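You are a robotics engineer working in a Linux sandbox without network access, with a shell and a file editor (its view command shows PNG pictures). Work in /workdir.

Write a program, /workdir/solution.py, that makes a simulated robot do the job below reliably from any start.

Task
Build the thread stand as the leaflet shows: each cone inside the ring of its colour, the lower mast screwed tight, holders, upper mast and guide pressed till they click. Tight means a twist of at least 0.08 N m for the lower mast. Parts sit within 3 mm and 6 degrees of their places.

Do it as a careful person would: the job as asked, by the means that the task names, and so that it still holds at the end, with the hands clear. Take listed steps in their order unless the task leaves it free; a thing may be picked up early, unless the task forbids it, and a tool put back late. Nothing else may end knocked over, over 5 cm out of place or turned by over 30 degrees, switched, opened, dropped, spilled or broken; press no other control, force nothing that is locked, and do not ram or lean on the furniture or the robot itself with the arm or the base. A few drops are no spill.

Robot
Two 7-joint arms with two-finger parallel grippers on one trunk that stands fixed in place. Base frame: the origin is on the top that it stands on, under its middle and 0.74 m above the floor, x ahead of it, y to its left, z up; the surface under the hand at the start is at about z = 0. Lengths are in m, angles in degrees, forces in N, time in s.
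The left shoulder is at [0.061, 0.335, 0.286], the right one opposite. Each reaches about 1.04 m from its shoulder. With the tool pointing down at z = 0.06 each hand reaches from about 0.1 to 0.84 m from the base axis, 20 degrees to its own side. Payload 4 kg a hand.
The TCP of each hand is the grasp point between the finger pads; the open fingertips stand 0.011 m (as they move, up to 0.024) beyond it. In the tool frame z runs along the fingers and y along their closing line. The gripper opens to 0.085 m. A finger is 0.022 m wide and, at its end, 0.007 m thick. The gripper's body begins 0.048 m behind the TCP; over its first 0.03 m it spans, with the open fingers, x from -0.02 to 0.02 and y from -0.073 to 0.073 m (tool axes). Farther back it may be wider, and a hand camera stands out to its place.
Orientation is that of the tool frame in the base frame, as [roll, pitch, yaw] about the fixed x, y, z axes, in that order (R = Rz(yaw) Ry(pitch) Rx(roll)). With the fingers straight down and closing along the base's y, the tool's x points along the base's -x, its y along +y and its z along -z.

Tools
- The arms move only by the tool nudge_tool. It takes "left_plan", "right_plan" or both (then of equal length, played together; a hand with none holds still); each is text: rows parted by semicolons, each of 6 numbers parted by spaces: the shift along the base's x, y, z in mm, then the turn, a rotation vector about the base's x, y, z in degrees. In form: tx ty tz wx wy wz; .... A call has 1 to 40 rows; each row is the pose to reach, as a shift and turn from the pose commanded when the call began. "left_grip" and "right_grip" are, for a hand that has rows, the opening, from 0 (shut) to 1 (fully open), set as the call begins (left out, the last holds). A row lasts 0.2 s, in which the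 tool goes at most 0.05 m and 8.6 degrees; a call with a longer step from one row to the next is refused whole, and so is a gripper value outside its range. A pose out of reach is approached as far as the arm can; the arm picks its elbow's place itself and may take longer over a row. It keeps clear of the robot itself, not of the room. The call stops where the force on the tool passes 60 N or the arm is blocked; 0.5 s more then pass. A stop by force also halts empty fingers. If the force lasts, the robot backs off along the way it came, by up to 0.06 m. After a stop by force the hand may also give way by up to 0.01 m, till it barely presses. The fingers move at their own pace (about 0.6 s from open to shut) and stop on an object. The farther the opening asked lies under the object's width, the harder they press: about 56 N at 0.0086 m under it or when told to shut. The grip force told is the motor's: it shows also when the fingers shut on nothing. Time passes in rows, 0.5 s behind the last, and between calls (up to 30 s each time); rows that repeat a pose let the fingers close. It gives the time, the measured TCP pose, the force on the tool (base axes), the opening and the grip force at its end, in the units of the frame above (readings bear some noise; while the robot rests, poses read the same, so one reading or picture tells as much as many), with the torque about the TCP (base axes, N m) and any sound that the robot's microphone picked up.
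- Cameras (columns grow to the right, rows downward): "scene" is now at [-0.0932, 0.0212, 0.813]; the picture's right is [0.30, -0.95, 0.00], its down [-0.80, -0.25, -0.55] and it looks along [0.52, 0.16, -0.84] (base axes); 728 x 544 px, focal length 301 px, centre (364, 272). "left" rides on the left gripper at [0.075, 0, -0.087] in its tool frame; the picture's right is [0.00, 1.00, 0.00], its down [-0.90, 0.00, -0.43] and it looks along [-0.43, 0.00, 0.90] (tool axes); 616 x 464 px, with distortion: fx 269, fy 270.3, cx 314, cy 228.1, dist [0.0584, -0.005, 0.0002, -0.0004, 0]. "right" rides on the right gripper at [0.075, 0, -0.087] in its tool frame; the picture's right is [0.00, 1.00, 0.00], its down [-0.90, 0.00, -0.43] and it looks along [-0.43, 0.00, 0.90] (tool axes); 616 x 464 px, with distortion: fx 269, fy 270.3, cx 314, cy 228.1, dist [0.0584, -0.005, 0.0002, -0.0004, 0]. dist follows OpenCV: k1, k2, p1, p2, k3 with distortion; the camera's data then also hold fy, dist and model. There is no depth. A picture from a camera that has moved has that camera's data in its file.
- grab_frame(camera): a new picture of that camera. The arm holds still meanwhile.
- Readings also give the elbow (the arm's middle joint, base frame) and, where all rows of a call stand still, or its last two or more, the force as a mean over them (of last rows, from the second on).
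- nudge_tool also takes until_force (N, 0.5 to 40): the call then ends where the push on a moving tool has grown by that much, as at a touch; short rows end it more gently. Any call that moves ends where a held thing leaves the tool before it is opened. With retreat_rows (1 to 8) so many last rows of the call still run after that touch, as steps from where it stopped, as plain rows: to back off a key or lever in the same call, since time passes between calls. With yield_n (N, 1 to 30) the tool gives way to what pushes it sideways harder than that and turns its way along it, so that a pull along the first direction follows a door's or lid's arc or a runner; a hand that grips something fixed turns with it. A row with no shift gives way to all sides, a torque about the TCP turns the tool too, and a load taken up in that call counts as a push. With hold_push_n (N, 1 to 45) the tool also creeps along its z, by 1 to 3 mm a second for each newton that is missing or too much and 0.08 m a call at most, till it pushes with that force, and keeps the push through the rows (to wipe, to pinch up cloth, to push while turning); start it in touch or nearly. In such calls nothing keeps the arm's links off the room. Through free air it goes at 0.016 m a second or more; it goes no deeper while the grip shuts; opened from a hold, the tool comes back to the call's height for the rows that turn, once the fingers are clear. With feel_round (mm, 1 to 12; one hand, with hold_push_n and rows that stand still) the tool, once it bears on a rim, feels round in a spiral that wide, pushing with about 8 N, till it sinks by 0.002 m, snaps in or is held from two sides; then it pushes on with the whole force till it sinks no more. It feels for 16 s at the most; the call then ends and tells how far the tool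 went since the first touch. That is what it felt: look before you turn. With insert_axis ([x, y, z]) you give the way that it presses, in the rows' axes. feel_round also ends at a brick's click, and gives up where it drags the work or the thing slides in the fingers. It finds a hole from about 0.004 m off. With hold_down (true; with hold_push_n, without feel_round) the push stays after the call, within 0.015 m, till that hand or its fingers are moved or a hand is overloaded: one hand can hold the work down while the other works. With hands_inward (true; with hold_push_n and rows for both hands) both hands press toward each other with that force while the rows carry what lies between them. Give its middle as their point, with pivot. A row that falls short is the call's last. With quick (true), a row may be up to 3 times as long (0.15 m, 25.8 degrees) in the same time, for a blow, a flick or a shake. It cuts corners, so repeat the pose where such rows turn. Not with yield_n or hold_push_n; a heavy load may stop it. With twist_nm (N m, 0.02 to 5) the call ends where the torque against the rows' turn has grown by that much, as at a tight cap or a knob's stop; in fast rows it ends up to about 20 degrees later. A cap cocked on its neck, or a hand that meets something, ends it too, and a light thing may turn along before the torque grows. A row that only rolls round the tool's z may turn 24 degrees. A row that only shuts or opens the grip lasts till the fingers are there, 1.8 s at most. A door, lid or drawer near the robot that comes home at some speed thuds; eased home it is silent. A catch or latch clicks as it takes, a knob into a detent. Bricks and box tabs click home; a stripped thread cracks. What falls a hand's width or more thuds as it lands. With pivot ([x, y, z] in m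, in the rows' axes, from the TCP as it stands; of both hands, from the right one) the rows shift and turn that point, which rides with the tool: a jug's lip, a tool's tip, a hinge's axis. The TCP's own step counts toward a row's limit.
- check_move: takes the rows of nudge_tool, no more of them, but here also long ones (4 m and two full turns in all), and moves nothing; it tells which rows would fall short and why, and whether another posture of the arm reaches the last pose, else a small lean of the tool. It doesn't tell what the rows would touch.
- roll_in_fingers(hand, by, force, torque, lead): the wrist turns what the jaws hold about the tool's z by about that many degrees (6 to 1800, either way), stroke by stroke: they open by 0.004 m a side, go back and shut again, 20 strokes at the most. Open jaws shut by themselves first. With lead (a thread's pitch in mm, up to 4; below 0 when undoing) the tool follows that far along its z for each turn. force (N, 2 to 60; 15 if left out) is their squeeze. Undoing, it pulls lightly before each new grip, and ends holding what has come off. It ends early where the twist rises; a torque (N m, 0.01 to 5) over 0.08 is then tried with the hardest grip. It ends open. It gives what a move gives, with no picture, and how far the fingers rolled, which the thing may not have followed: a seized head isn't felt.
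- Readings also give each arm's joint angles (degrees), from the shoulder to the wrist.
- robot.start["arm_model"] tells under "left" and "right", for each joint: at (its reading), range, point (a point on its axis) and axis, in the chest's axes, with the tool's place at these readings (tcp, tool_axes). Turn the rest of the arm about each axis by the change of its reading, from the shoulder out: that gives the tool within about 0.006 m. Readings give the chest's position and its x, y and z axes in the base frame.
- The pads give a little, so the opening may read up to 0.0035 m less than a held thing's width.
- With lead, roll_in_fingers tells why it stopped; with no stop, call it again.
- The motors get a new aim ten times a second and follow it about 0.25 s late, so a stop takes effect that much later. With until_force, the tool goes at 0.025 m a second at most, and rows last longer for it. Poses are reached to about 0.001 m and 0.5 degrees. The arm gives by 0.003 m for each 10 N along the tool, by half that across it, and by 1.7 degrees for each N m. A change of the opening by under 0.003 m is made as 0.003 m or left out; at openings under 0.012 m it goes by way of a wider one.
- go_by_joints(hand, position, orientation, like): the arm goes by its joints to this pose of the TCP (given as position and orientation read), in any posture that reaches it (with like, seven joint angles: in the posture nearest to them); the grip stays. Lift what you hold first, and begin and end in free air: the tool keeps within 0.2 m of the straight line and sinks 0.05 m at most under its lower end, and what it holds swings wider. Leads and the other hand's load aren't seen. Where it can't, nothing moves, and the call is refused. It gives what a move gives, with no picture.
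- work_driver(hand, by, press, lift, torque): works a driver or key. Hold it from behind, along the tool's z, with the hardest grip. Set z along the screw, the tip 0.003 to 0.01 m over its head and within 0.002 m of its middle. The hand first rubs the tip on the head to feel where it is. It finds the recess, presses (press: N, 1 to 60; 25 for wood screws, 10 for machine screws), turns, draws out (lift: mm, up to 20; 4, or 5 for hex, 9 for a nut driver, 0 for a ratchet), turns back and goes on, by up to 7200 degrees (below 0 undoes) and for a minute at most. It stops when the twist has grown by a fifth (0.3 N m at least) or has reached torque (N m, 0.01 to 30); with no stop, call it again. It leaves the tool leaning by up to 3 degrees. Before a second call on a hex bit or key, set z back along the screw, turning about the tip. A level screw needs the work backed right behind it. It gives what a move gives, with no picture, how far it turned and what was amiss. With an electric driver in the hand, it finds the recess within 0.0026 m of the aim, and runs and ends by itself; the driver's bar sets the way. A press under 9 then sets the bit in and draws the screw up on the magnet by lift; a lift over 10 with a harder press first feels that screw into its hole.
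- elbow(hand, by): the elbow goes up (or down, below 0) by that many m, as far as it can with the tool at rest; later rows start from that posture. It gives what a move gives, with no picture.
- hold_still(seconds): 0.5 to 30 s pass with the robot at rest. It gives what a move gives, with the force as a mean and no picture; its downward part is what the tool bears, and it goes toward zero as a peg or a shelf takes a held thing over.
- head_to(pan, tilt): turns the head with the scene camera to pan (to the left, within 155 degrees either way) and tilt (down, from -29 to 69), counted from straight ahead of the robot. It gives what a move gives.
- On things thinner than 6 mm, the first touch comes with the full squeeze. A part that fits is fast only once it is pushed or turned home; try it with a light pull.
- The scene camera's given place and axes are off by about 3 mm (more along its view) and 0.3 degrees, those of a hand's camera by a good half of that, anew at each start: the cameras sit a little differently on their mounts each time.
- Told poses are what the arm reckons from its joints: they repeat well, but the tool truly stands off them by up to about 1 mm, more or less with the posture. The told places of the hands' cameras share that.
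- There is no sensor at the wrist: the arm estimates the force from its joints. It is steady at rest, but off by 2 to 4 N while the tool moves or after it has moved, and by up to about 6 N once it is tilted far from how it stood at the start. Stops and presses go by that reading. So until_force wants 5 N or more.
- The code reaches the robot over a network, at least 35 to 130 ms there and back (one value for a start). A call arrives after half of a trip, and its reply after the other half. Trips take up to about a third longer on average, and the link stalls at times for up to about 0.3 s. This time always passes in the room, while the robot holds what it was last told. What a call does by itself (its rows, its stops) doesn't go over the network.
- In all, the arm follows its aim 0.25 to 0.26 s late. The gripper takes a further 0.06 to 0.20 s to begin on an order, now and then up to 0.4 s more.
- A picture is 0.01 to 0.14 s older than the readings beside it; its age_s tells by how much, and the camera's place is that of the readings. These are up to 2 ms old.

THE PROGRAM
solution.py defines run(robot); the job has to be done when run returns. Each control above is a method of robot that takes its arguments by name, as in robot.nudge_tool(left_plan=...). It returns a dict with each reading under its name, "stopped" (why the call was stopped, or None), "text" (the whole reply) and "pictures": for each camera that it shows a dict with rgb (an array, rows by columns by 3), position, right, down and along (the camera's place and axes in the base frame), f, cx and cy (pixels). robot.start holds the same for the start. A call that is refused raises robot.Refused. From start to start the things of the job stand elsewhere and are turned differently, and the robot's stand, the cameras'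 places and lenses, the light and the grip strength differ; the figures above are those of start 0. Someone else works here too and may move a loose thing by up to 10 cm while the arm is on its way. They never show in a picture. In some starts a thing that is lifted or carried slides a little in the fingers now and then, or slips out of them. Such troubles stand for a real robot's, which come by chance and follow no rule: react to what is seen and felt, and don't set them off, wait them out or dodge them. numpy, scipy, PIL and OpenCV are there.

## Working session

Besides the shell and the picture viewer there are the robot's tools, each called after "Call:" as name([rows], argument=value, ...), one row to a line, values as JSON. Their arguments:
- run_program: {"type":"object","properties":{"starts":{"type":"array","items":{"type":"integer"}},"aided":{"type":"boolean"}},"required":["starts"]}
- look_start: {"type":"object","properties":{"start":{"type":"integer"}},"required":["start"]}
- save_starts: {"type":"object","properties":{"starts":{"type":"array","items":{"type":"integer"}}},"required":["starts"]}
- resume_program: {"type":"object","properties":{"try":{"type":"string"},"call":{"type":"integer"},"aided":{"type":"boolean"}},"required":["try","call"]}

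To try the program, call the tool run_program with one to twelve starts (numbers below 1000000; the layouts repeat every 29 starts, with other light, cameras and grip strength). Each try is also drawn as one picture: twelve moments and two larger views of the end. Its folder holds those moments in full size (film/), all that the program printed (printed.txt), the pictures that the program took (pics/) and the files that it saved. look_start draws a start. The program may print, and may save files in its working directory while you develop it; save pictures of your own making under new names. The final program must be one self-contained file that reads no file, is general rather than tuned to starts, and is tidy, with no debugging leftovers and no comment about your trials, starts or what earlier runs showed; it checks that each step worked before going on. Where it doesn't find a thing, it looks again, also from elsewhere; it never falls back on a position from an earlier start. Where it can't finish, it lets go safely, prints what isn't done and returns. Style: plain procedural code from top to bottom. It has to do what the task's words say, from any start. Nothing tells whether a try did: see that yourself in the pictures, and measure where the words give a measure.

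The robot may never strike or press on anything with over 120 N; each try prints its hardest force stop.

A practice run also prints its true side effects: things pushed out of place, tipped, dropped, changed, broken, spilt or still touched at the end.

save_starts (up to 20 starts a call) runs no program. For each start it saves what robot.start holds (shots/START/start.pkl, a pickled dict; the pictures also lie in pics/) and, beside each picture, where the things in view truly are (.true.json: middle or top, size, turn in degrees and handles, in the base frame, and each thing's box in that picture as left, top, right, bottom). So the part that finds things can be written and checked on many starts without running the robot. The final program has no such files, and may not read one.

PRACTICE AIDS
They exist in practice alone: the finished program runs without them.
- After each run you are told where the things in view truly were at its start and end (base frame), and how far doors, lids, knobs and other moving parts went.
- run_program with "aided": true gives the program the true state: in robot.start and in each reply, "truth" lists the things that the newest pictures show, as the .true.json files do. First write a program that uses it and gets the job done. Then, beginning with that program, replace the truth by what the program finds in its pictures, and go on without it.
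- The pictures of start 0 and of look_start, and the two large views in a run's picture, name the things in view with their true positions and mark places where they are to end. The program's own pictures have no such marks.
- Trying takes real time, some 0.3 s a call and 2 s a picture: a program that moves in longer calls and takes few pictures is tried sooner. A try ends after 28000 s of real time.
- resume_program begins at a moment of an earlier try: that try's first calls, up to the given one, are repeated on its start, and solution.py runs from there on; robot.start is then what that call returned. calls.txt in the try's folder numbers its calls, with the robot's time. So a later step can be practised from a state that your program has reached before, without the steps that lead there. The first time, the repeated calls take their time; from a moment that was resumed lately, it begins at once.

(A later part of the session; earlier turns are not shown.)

```bash
cd /workdir && cat src/d2_fit.py src/d3_find.py
```

```text
# ---------------------------------------------------------------- fitting the parts' shapes to pictures

def shifted(thing, step):
    """The thing shifted by step[:3] and turned about its middle by the rotation vector step[3:]."""
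    turn, arm = turn_matrix(step[3:]), thing["axis"] * length_of(thing["kind"]) / 2
    mark, _, axis = (turn @ axes_of(thing)).T
    return {**thing, "foot": thing["foot"] + step[:3] + arm - turn @ arm, "axis": axis, "yaw": yaw_of(axis, mark)}


def circle(radius, height, pitch, centre=(0.0, 0.0)):
    angles = np.linspace(0, 360, int(max(8, 6.28 * radius / pitch)), endpoint=False)
    return radius * heading(angles) + [*centre, height], heading(angles + 90)


def line(a, b, pitch):
    a, b = np.asarray(a, float), np.asarray(b, float)
    count = int(max(1, np.linalg.norm(b - a) / pitch))
    return a + (np.arange(count)[:, None] + 0.5) / count * (b - a), np.tile(unit(b - a), (count, 1))


def turned_edges(profile, eye, pitch, mirrored=None):
    """The rims of a turned shape and its sides as they show from the eye. A bright rod that lies
    mirrors the table on its flanks, so it seems to end where it mirrors the level direction."""
    edges = [circle(radius, height, pitch) for radius, height in profile]
    for (r0, h0), (r1, h1) in zip(profile[:-1], profile[1:]):
        grazing = (r0 + (eye[2] - h0) * (r1 - r0) / (h1 - h0)) / (np.hypot(*eye[:2]) + 1e-9) if h1 > h0 else 1
        for side in (-1, 1) if abs(grazing) < 1 else ():
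            out = heading(bearing(eye) + side * np.degrees(np.arccos(grazing)))
            if mirrored is not None and r0 < 0.01:
                out = unit(heading(bearing(eye)) + side * mirrored)
            edges.append(line(r0 * out + h0 * UP, r1 * out + h1 * UP, pitch))
    return edges


def within(kind, points):
    """Which of these points, in the part's own axes, lie in its material."""
    if kind == "block":
        return np.all(abs(points - BLOCK_SIZE * UP / 2) < BLOCK_SIZE / 2 - 0.0002, -1)
    radius, height = np.hypot(points[..., 0], points[..., 1]), points[..., 2]
    solid = (height > 0.0002) & (height < length_of(kind) - 0.0002) & (radius < radius_at(kind, height) - 0.0003)
    if kind in BORE:
        radii, heights = np.array(BORE[kind][::-1]).T
        solid &= radius > np.interp(height + 0.0002, heights, radii) + 0.0003
    if kind == "holder":
        solid &= (radius < 0.0077) | (height < 0.0025) | (radius * np.radians(abs(wrap(bearing(points), 60))) < 0.0007)
    return solid


def leaflet_edges(eye, pitch):
    """The rims of a leaflet's plate and board, less what the board hides."""
    half, (front, _, _, top) = EASEL[1]
    a, b, c, d, e, f = (np.array([side * half, *corner]) for corner in (front, top, (-front[0], 0.002))
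                        for side in (-1, 1))
    rims = [line(start, end, pitch) for start, end in ((a, b), (c, d), (e, f), (a, c), (b, d), (a, e), (b, f))]
    points, directions = (np.vstack(column) for column in zip(*rims))
    normal = np.cross(b - a, c - a)
    share = (a - points) @ normal / ((eye - points) @ normal)
    crossing = points + share[:, None] * (eye - points)
    hidden = (share > 0.01) & (abs(crossing[:, 0]) < half) & (crossing[:, 2] < top[1])
    return points[~hidden], directions[~hidden]


def own_edges(kind, eye, pitch, lying):
    """Points on the edges of a part that show from the eye, and their directions, in the part's own axes."""
    if kind == "leaflet":
        return leaflet_edges(eye, 4 * pitch)
    if kind == "base":
        edges = [circle(radius, BASE_TOP, 2 * pitch, RING_CIRCLE * heading(120 * k)[:2])
                 for k in range(3) for radius in (RING_INNER, RING_OUTER)]
    elif kind == "block":
        corners = BLOCK_SIZE / 2 * [(1, 1, 0), (-1, 1, 0), (-1, -1, 0), (1, -1, 0)]
        edges = [line(corners[k - 1] + h * UP, corners[k] + h * UP, pitch) for k in range(4)
                 for h in (0, BLOCK_SIZE[2])]
    elif kind == "holder":
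        edges = [circle(0.0205, 0.001, pitch), circle(0.0032, 0.040, pitch / 2)]
        rib = PROFILE[kind][1:] + [(0.008, 0.040)]
        for angle in range(0, 360, 60):
            for side in (-1, 1):
                corners = [r * heading(angle) + 0.0009 * side * heading(angle + 90) + h * UP for r, h in rib]
                edges += [line(a, b, pitch) for a, b in zip(corners[:-1], corners[1:])]
            edges.append(line(*(0.008 * heading(angle + turn) + 0.040 * UP for turn in (12, 48)), pitch))
    else:
        edges = turned_edges(PROFILE[kind], eye, pitch, heading(0) if lying and kind == "lower" else None)
        edges += [circle(radius, height, pitch) for radius, height in BORE.get(kind, [])[:3]]
    for angle in range(0, 360, 120) if kind == "guide" else ():
        out = heading(angle)
        beside = 0.0015 * unit(np.cross(out, eye - 0.03 * out))
        edges += [line(0.014 * out + ARM_HEIGHT * UP + side * beside,
                       0.053 * out + ARM_HEIGHT * UP + side * beside, 2 * pitch)
                  for side in (-1, 1)]
        edges += [circle(radius, ARM_HEIGHT, 2 * pitch, RING_CIRCLE * out[:2]) for radius in (0.004, 0.0068)]
    points, directions = (np.vstack(column) for column in zip(*edges))
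    if kind == "base":
        return points, directions
    reach = np.r_[0.0005:0.012:0.001, 0.012:0.1:0.003]
    hidden = within(kind, points[:, None] + reach[:, None] * unit(eye - points)[:, None]).any(1)
    return points[~hidden], directions[~hidden]


def outline(thing, view, others=()):
    """The thing's edges that the view can show: points, their pixels and the edges' normals in the picture."""
    axes = axes_of(thing)
    eye = (view["position"] - thing["foot"]) @ axes
    points, directions = own_edges(thing["kind"], eye, max(0.001, 1.6 * np.linalg.norm(eye) / view["f"]),
                                   abs(axes[2, 2]) < 0.7)
    points, directions = thing["foot"] + points @ axes.T, directions @ axes.T
    at = pixels(view, points)
    along = unit(pixels(view, points + 0.0005 * directions) - at)
    normals = np.column_stack([-along[:, 1], along[:, 0]])
    shown = np.minimum(*(sample(view["open"], *(at + side * normals).T) for side in (-2, 2))) > 0.99
    rods = [rod for other in others for rod in rods_of(other)]
    if rods and shown.any():
        reach = np.r_[0.005:0.03:0.003, 0.03:0.2:0.005][:, None]
        sight = points[shown, None] + reach * unit(view["position"] - points[shown])[:, None]
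        shown[shown] = rod_gap(sight, rods, 0.002).min(1) > 0.0008
    return points[shown], at[shown], normals[shown]


def edge_response(view, at, normals):
    doubled = np.stack([normals[:, 0] ** 2 - normals[:, 1] ** 2, 2 * normals[:, 0] * normals[:, 1]], -1)
    return (sample(view["edges"], at[..., 0], at[..., 1]) * doubled).sum(-1)


def motion(thing, view, points, freedoms):
    """How these points of the thing move in the picture with each freedom: points by 2 by freedoms."""
    middle, at = middle_of(thing), pixels(view, points)
    return np.stack([(pixels(view, points + 0.02 * (f[:3] + np.cross(np.radians(f[3:]), points - middle))) - at) / 0.02
                     for f in freedoms], -1)


def slide(thing, views, freedoms, steps, others=()):
    """The thing moved along its freedoms, by one of these steps, to where its edges match the views best."""
    total = np.zeros(len(steps))
    for view in views:
        points, at, normals = outline(thing, view, others)
        if len(points):
            keep = slice(None, None, len(points) // 250 + 1)
            moved = at[keep] + np.einsum("pif,sf->spi", motion(thing, view, points[keep], freedoms), steps)
            total += edge_response(view, moved, normals[keep]).sum(1)
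    return shifted(thing, steps[total.argmax()] @ freedoms)


def edge_offsets(view, at, normals, span):
    """How far along each normal the nearest strong edge lies, and its weight."""
    t = np.arange(-span - 1, span + 1.01, 0.5)
    tone = sample(view["tone"], at[:, :1] + t * normals[:, :1], at[:, 1:] + t * normals[:, 1:])
    slope, t = np.linalg.norm(tone[:, 2:] - tone[:, :-2], axis=-1), t[1:-1]
    before, here, after = slope[:, :-2], slope[:, 1:-1], slope[:, 2:]
    worth = here * (here >= before) * (here > after) * np.exp(-(t[1:-1] / span) ** 2)
    rows, best = np.arange(len(at)), worth.argmax(1)
    before, here, after = before[rows, best], here[rows, best], after[rows, best]
    offsets = t[1:-1][best] + 0.25 * (before - after) / np.minimum(before - 2 * here + after, -1e-6)
    found = worth[rows, best] > 0
    offsets = np.where(found, offsets, 0)
    return offsets, found * np.maximum(edge_response(view, at + offsets[:, None] * normals, normals), 0) ** 2


def refine(thing, views, freedoms, others=()):
    """Fits the thing to the edges near its outline. Each freedom is a step of about the likely error."""
    gone = np.zeros(len(freedoms))
    for span in (2.5, 2.0, 1.5, 1.5):
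        normal, right = np.eye(len(freedoms)), -gone
        for view in views:
            points, at, normals = outline(thing, view, others)
            if len(points):
                offsets, weights = edge_offsets(view, at, normals, span)
                weights = 0.5 * weights / (1 + (offsets / (0.5 * span)) ** 2)
                rows = np.einsum("pif,pi->pf", motion(thing, view, points, freedoms), normals)
                normal, right = normal + rows.T @ (weights[:, None] * rows), right + rows.T @ (weights * offsets)
        step = np.linalg.solve(normal, right)
        thing, gone = shifted(thing, step @ freedoms), gone + step
    return thing


def edge_match(thing, view, others=()):
    """How well the view bears the thing's edges out, from 0 to 1, and how many edge points it shows."""
    points, at, normals = outline(thing, view, others)
    if len(points) < 10:
        return 0.0, 0
    offsets, weights = edge_offsets(view, at, normals, 1.5)
    return float(np.mean(np.sqrt(weights) * (abs(offsets) < 1.3))), len(points)


def freedoms_of(*steps):
    """Freedoms from pairs of a direction and a size: metres of shift if under 0.1, else degrees of turn."""
    return np.array([np.r_[size * np.asarray(way), 0, 0, 0] if size < 0.1 else np.r_[0, 0, 0, size * np.asarray(way)]
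                     for way, size in steps])


def fit_on_table(thing, views, others=(), reach=0.006, height=0.0001):
    """Fits a thing that rests as it did, from up to `reach` away."""
    kind, near = thing["kind"], np.linspace(-1, 1, 2 * int(reach / 0.0008) + 1)
    steps = [((1, 0, 0), reach), ((0, 1, 0), reach)]
    marked = kind in ("base", "block", "guide", "holder") or not upright(thing)
    if marked:
        steps.append((UP, 8 if kind in ("holder", "guide") else 5))
    thing = slide(thing, views, freedoms_of(*steps), lattice(near, near, *[np.linspace(-1, 1, 7)] * marked), others)
    steps.append((UP, height if upright(thing) else 0.0006))
    if thing.get("askew"):
        steps.append((np.cross(UP, heading(bearing(thing["axis"]))), 1))
    return refine(thing, views, freedoms_of(*steps), others)


# ---------------------------------------------------------------- finding things

PLAN_CELL = 0.0025
MATERIALS = ("dark", "pale", "grey", "teal", "wood") + COLOURS
# For each kind its material, and the levels at which to look for it when it stands.
LOOKS = {"cup": ("dark", (0.008,)), "holder": ("pale", (0.018, 0.03)), "cone": (None, (0.03, 0.05, 0.075)),
         "upper": ("teal", (0.03, 0.05, 0.07)), "guide": ("teal", (0.018,)), "lower": ("grey", (0.008, 0.018, 0.085)),
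         "block": ("wood", (0.008,))}


def material_of(thing):
    return thing.get("colour") or LOOKS[thing["kind"]][0]


def mark_bulk(view):
    """Tells bare table from big things such as leaflets and arms, which may hide parts."""
    scale = view["f"] / view["position"][2]
    bare = (view["class"]["table"] + view["class"]["mat"] * view["open"] > 0.5).astype(np.uint8)
    bare = cv2.morphologyEx(cv2.medianBlur(bare, 3), cv2.MORPH_OPEN, disk(1))
    labels, sizes = cv2.connectedComponentsWithStats(bare, connectivity=4)[1:3]
    view["bare"] = (bare > 0) & (sizes[labels, cv2.CC_STAT_AREA] > (0.12 * scale) ** 2)
    rest = (~view["bare"] & (view["open"] > 0)).astype(np.uint8)
    core = cv2.distanceTransform(rest, cv2.DIST_L2, 3) > 0.045 * scale
    view["bulk"] = cv2.distanceTransform((~core).astype(np.uint8), cv2.DIST_L2, 3) < 0.045 * scale
    view["plain"] = view["open"] * ~view["bulk"]


def plan_grid(centre, half):
    steps = np.arange(-half, half, PLAN_CELL, dtype=np.float32)
    return np.stack(np.meshgrid(np.float32(centre[0]) + steps, np.float32(centre[1]) + steps, [np.float32(0)],
                                indexing="ij"), -1)[:, :, 0]


def layer(views, grid, height, names, mask, blank=0.02):
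    """What the views show, on the mean, of each material on a level plane.
    So many `blank` views that show nothing count with them."""
    total, weight = np.zeros((*grid.shape[:2], len(names)), np.float32), np.float32(blank)
    for view in views:
        u, v, depth = project(view, grid + np.float32(height) * UP.astype(np.float32))
        share = cv2.remap(view[mask], u, v, cv2.INTER_LINEAR) * (0.4 / np.maximum(depth, 0.3)) ** 2 * (depth > 0.05)
        images = np.stack([view["class"][name] for name in names], -1, dtype=np.float32)
        total += share[..., None] * cv2.remap(images, u, v, cv2.INTER_LINEAR).reshape(total.shape)
        weight = weight + share
    return dict(zip(names, (total / weight[..., None]).transpose(2, 0, 1).copy()))


def contrast(image, gap, inside, outside, share=0.8):
    """The image's mean where a shape's gap lies in one range, less its mean where it lies in another."""
    inner, outer = (((gap >= low) & (gap <= high)).astype(np.float32) for low, high in (inside, outside))
    return cv2.filter2D(image, -1, inner / inner.sum() - share * outer / outer.sum())


def peaks(score, count, apart):
    """The cells of the highest local maxima."""
    cells = np.argwhere((score == ndimage.maximum_filter(score, int(2 * apart / PLAN_CELL) + 1)) & (score > 0.08))
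    return [tuple(cell) for cell in cells[np.argsort(-score[tuple(cells.T)])][:count]]


def find_base(views, centre, half):
    """The base by its three rings, or None."""
    grid = plan_grid(centre, half)
    colours = layer(views, grid, BASE_TOP, ("warm", "sallow"), "open")
    gap = np.linalg.norm(plan_grid((0, 0), 0.0525)[1:, 1:], axis=-1)
    rings = [ramp(contrast(image, gap, (RING_INNER, RING_OUTER), (RING_OUTER + 0.003, 0.047), 1.0), 0, 0.3) ** (1 / 3)
             for image in (colours["warm"], -colours["sallow"], colours["sallow"])]
    score, yaws = np.zeros(grid.shape[:2], np.float32), np.zeros(grid.shape[:2])
    for yaw in range(0, 360, 4):
        shifts = np.round(RING_CIRCLE * heading(yaw + 120 * np.arange(3))[:, :2] / PLAN_CELL).astype(int)
        trial = np.prod([np.roll(ring, -shift, (0, 1)) for ring, shift in zip(rings, shifts)], 0)
        yaws[trial > score] = yaw
        score = np.maximum(score, trial)
< truncated lines 277-293 >
... in all views.
    Each view may also stand a little off its told place."""
    base, seen = S["base"], []
    for view in views:
        fitted = fit_on_table(base, [view], reach=0.012)
        points, at, normals = outline(fitted, view)
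        if len(points) > 50 and edge_match(fitted, view)[0] > 0.6:
            offsets, weights = edge_offsets(view, at, normals, 1.5)
            seen.append((view, (points - fitted["foot"]) @ axes_of(fitted), at + offsets[:, None] * normals, normals,
                         np.sqrt(weights * 200 / len(points))))

    def misfit(x):
        mounts = x[3:21].reshape(3, 6) * [0.0012, 0.0012, 0.002, 0.15, 0.15, 0.15]
        S["mount"].update({camera: mount * (1 if camera in HANDS else 1.8) for camera, mount in zip(CAMERAS, mounts)})
        moved, errors = shifted(base, np.r_[0.001 * x[:2], 0, 0, 0, x[2]]), [0.01 * x[:3], x[3:]]
        for (view, points, found, normals, weights), off in zip(seen, 0.0005 * x[21:].reshape(-1, 3)):
            aim_camera(view)
            expected = pixels(view, moved["foot"] + off + points @ axes_of(moved).T)
            errors.append(weights * ((expected - found) * normals).sum(1))
        return np.concatenate(errors)

    x = least_squares(misfit, np.zeros(21 + 3 * len(seen)), loss="soft_l1", f_scale=2.0, max_nfev=15).x
    misfit(x)
    base.update(shifted(base, np.r_[0.001 * x[:2], 0, 0, 0, x[2]]))
    for view in views:
        aim_camera(view)


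def body_share(thing, view, image):
    """The mean of an image over what the view shows of the thing's body."""
    kind, axes = thing["kind"], axes_of(thing)
    if kind == "block":
        local = lattice(np.linspace(-0.045, 0.045, 10), [-0.014, 0, 0.014], [BLOCK_SIZE[2]])
    else:
        heights = np.linspace(0.15, 0.6 if kind == "cone" else 0.9, 8) * length_of(kind)
        local = np.vstack([0.45 * radius_at(kind, h) * heading(np.arange(0, 360, 60) + 3000 * h) + h * UP
                           for h in heights])
    at = pixels(view, thing["foot"] + local @ axes.T).T
    shown = sample(view["open"], *at)
    return float(shown @ sample(image.astype(np.float32), *at) / (shown.sum() + 1))


def likeness(thing, views, count, others=()):
    """How well the views that show the thing best bear it out, by edges and by colour."""
    scores = []
    for view in views:
        match, points = edge_match(thing, view, others)
        mirrors = thing["kind"] == "lower" and upright(thing)
        colour = 1 if mirrors else body_share(thing, view, view["class"][material_of(thing)])
        scores.append(match * min(1, 0.25 + colour) * min(1, points / 50))
    return sum(sorted(scores)[-count:]) / count


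def guesses(wanted, lying, layers, grid, free):
    """Rough places of a kind of thing, from the shapes that its material makes on the level planes."""
    kind, material, offsets = wanted["kind"], material_of(wanted), plan_grid((0, 0), 0.075)[1:, 1:]
    if kind == "block" or lying:
        turns, scores = np.arange(0, 180 if kind == "block" else 360, 10), []
        for turn in turns:
            along, aside = offsets @ heading(turn), abs(offsets @ heading(turn + 90))
            if kind == "block":
                gap, level = np.maximum(abs(along) - BLOCK_SIZE[0] / 2, aside - BLOCK_SIZE[1] / 2), 0.008
            else:
                gap = np.maximum(abs(along) - length_of(kind) / 2, aside - radius_at(kind, along + length_of(kind) / 2))
                level = 0.008 if radius_at(kind, 0.004) < 0.015 else 0.018
            scores.append(contrast(layers[level][material], gap, (-1, -0.002), (0.003, 0.012)))
        scores = np.array(scores)
        found = [(grid[cell].astype(float), float(turns[scores[(slice(None), *cell)].argmax()]))
                 for cell in peaks(scores.max(0) * free, 6, 0.02)]
        if kind == "block":
            return [{**wanted, "foot": middle, "axis": UP, "yaw": turn} for middle, turn in found]
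        return [laid_down(wanted, middle, turn + flip) for middle, turn in found for flip in (0, 180)]
    score = np.mean([contrast(layers[level][material], np.linalg.norm(offsets, axis=-1) - radius_at(kind, level),
                              (-1, -0.25 * radius_at(kind, level)), (0.007, 0.016)) for level in LOOKS[kind][1]], 0)
    turns = {"holder": (0, 15, 30, 45), "guide": range(0, 120, 15)}.get(kind, (0,))
    return [{**wanted, "foot": grid[cell] + height * UP, "axis": UP, "yaw": float(turn)}
            for cell in peaks(score * free, 8 if kind in ("cup", "holder", "lower") else 3, 0.015)
            for turn in turns for height in ((0, BLOCK_SIZE[2]) if kind == "upper" else (0,))]


def views_on(thing, views):
    """The views that show a thing from nearest and most plainly: the close ones alone, if there are two."""
    middle = middle_of(thing)
    probes = middle + lattice([-0.02, 0, 0.02], [-0.02, 0, 0.02], [0.0])
    mask = "open" if floor_under(middle, 0.03) else "plain"
    worth = [sample(view[mask], *pixels(view, probes).T).mean() ** 2 / np.linalg.norm(view["position"] - middle) ** 2
             for view in views]
    least = 9 if sum(w > 9 for w in worth) >= 2 else 0.3
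    return [views[k] for k in np.argsort(worth)[::-1][:5] if worth[k] > least], 2 if least == 9 else 3


def part_on_seat(sort, k, views):
    """The likeliest place of a part that is on this seat, home or not."""
    seat = seat_for(sort["kind"], k)
    kind = seat["kind"]
    others = [part for part in built_parts(S["base"]) if (part["kind"], part["place"]) != (kind, k)]
    part = {**sort, "foot": seat["foot"], "axis": UP, "yaw": seat["yaw"]}
    trials = []
    for turn in {"holder": range(0, 60, 6), "guide": range(-60, 60, 6)}.get(kind, [0]):
        for height in np.arange(0, seat["entry"] - 0.004, 0.008):
            trials.append(slide(shifted(part, np.r_[height * UP, turn * UP]), views, freedoms_of((UP, 0.001)),
                                lattice(np.arange(-3, 5)), others))
    for way, tilt in itertools.product(range(0, 360, 45), (5, 9)) if kind == "cone" else ():
        axis = turn_matrix(tilt * heading(way)) @ UP
        trials.append({**part, "foot": seat["foot"] + 0.004 * UP - 0.015 * axis * [1, 1, 0], "axis": axis})
    trials.sort(key=lambda trial: -sum(edge_match(trial, view, others)[0] for view in views))
    plain = freedoms_of((UP, 0.002), (UP, 3), ((1, 0, 0), 0.0003), ((0, 1, 0), 0.0003))
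    tilted = np.vstack([plain, freedoms_of(((1, 0, 0), 2), ((0, 1, 0), 2))])
    trials = [refine(trial, views, plain if trial["axis"][2] > 0.9999 else tilted, others) for trial in trials[:3]]
    part = max(trials, key=lambda trial: sum(edge_match(trial, view, others)[0] for view in views))
    return {**part, "place": k, "on": seat["on"], "threaded": kind not in ("cup", "cone") and in_line(part),
            "likeness": likeness(part, views, min(len(views), 2), others)}


def in_line(part):
    """Whether a part on its seat is turned as it must be: the guide's eyes belong over the spindles."""
    return part["kind"] != "guide" or abs(wrap(part["yaw"] - S["base"]["yaw"], 120)) < TRUE_TO


def is_home(part):
    """Whether a part found on a seat is down on it, upright, in line, and of the seat's colour."""
    seat = seat_of(S["base"], part["kind"], part["place"])
    down = part["foot"][2] - seat["foot"][2] < 0.0038
    return same_sort(part, seat) and down and tilt_of(part) < TRUE_TO and in_line(part)


def same_sort(a, b):
    return (a["kind"], a.get("colour")) == (b["kind"], b.get("colour"))


def overlaps(thing, others):
    """Whether a thing would be inside another part, or stand sunk in the block."""
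    parts, block = ([rod for other in others if (other["kind"] == "block") == which for rod in rods_of(other)]
                    for which in (False, True))
    sunk = upright(thing) and rod_gap(thing["foot"][None] + 0.006 * UP, block)[0] < -0.005
    return thing["kind"] != "block" and (sunk or rod_gap(middle_of(thing)[None], parts)[0] < 0.002)


def less(wanted, found):
    """The wanted things that are not among those found."""
    missing = list(wanted)
    for thing in found:
        missing.remove(next(sort for sort in missing if same_sort(sort, thing)))
    return missing


def sorts_among(things):
    return list({(thing["kind"], thing.get("colour")): thing for thing in things}.values())


def tried(guess, views):
    """A guess fitted to the views that show it best, with its likeness."""
    near, count = views_on(guess, views)
    thing = fit_on_table(guess, near[:4], reach=0.008 if guess["kind"] == "cone" else 0.005) if near else guess
    return {**thing, "likeness": likeness(thing, near, count)}


def propped(thing, block, views):
    """A lying part as it is; or, if it would pass through the peg block, tipped up to rest on it and fitted anew."""
    length = length_of(thing["kind"])
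    heights = np.linspace(0, length, 50)
    spine = thing["foot"] + heights[:, None] * thing["axis"]
    over = np.all(abs((spine - block["foot"]) @ axes_of(block))[:, :2] < BLOCK_SIZE[:2] / 2 + 0.002, 1)
    levels, slopes = radius_at(thing["kind"], heights) + BLOCK_SIZE[2] * over, np.linspace(-0.4, 0.4, 161)
    if abs(thing["axis"][2]) > 0.5 or not np.any(over & (levels > spine[:, 2] + 0.004)):
        return thing
    feet = (levels - slopes[:, None] * heights).max(1)
    lowest = (feet + 0.4 * length * slopes).argmin()
    return tried({**thing, "foot": np.r_[thing["foot"][:2], feet[lowest]], "askew": True,
                  "axis": unit(heading(bearing(thing["axis"])) + slopes[lowest] * UP)}, views)


def proof_asked(thing):
    """The share of the usual proof that a thing can give: a bright mast that lies mirrors the table."""
    return 0.8 if thing["kind"] == "lower" and not upright(thing) else 1.0


def find_things(views, wanted, known, trials):
    """As many of the wanted things as the views show, and the likeliest places of the others.
    Some are known already, and some places have been tried."""
    grid = plan_grid(S["base"]["foot"], 0.6)
    layers = {level: layer(views, grid, level, MATERIALS, "plain")
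              for level in {level for _, levels in LOOKS.values() for level in levels}}
    ground = np.max([sample(view["bare"].astype(np.float32), *project(view, grid)[:2]) for view in views], 0)
    out = np.linalg.norm(grid - S["base"]["foot"], axis=-1)
    free = ramp(cv2.blur(np.maximum(ground, out < BASE_RADIUS).astype(np.float32), (41, 41)), 0.15, 0.5) * (out > 0.02)
    found, missing, trials, built = list(known), less(wanted, known), list(trials), built_parts(S["base"])
    for lying in (False, True):
        for sort in sorts_among(missing):
            for flat in (False, True) if sort["kind"] == "lower" and not lying else (lying,):
                for guess in guesses(sort, flat, layers, grid, free) if not flat or sort["kind"] in LYING_GRIP else []:
                    trials.append(tried({**guess, "foot": guess["foot"] + floor_under(middle_of(guess)) * UP}, views))
        trials.sort(key=lambda thing: (thing["kind"] != "block", -thing["likeness"]))
        for thing in trials:
            plain = thing["likeness"] > (0.5 if "place" in thing else 0.4) * proof_asked(thing)
            if (plain and any(same_sort(w, thing) for w in missing)
                    and not overlaps(thing, found + built * ("place" not in thing))):
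                block = next((other for other in found if other["kind"] == "block"), None)
                found.append(propped(thing, block, views) if block and lies(thing) else thing)
                missing = less(wanted, found)
    doubts = []
    for thing in trials:
        sought = any(same_sort(w, thing) and w["kind"] != "block" for w in missing)
        if (sought and len(doubts) <= len(missing) and thing["likeness"] > 0.08
                and not overlaps(thing, found + built + doubts)):
            doubts.append(thing)
    return found, doubts


def find_leaflets(views):
    """The leaflets on their easels that are not yet known, from their footprints in the map and their edges."""
    offsets = lattice(*[CELL * np.arange(-27, 28)] * 2, [0]).reshape(55, 55, 3)
    bare, yaws = S["seen"][:, :, 0].astype(np.float32), np.arange(0, 180, 3)
    gaps = [np.maximum(abs(offsets @ heading(yaw)) - 0.21, abs(offsets @ heading(yaw + 90)) - 0.0965) for yaw in yaws]
    scores = np.array([contrast(bare, gap, (0.01, 0.025), (-1, 0.003), 8) for gap in gaps])
    found, near = [], np.linspace(-1, 1, 13)
    freedoms = freedoms_of(((1, 0, 0), 0.016), ((0, 1, 0), 0.016), (UP, 3))
    for cell in peaks(scores.max(0), 4, 0.03):
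        foot, yaw = (GRID_LOW + CELL * np.r_[cell, 0]) * [1, 1, 0], yaws[scores[(slice(None), *cell)].argmax()]
        nearest = views[:1] + sorted(views[1:], key=lambda view: np.linalg.norm((view["position"] - foot)[:2]))[:5]
        for flip in (0, 180):
            leaflet = {"kind": "leaflet", "foot": foot, "axis": UP, "yaw": float(yaw + flip)}
            leaflet = refine(slide(leaflet, nearest, freedoms, lattice(near, near, near[::2])), nearest, freedoms / 4)
            matches, counts = np.array([edge_match(leaflet, view) for view in nearest]).T
            found.append({**leaflet, "likeness": matches @ counts / (counts.sum() + 20)})
    found.sort(key=lambda leaflet: -leaflet["likeness"])
    return [leaflet for k, leaflet in enumerate(found) if leaflet["likeness"] > 0.4
            and all(np.linalg.norm(leaflet["foot"] - other["foot"]) > 0.19 for other in found[:k] + S["leaflets"])]


def map_room(views, anew):
    """Maps what else stands about: all below the tallest thing's height that no view has seen through."""
    sides = [np.float32(low) + CELL * np.arange(n, dtype=np.float32) for low, n in zip(GRID_LOW, GRID_SHAPE)]
    cells = lattice(*sides).reshape(*GRID_SHAPE, 3)
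    rods = [rod for thing in S["things"] for rod in rods_of(thing)]
    if anew:
        S["seen"] = np.zeros(GRID_SHAPE, bool)
    for view in views:
        known = np.zeros(view["bare"].shape, np.uint8)
        fill_rods(known, view, rods, 0.0055)
        clear = np.pad(view["bare"] | (known > 0) & (view["plain"] > 0), 1).astype(np.uint8)
        margin = cv2.distanceTransform(clear, cv2.DIST_L2, 3)[1:-1, 1:-1].copy()
        u, v, depth = project(view, cells)
        S["seen"] |= (sample(margin, u, v) * depth > 0.006 * view["f"]) & (depth > 0.03)
    rods += fixed_rods()
    S["seen"][:, :, 0] |= np.min([rod_gap(cells[:, :, 0] + height * UP, rods) for height in (0.0, 0.095)], 0) < 0.014
    if anew:
        S["leaflets"] += find_leaflets([view for view in views if view["position"][2] > HIGH])
        S["seen"][:, :, 0] |= leaflet_gap(cells[:, :, 0] * [1, 1, 0]) < 0.022
    occupied = ~S["seen"] & ~S["seen"][:, :, :1] & (cells[..., 2] < TALLEST)
    occupied &= ndimage.binary_opening(occupied.any(-1), np.ones((2, 2)))[..., None]
    S["room"] = CELL * (ndimage.distance_transform_edt(~occupied) - ndimage.distance_transform_edt(occupied))
    S["ground"] = CELL * (ndimage.distance_transform_edt(S["seen"][:, :, 0]) - 1)
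```

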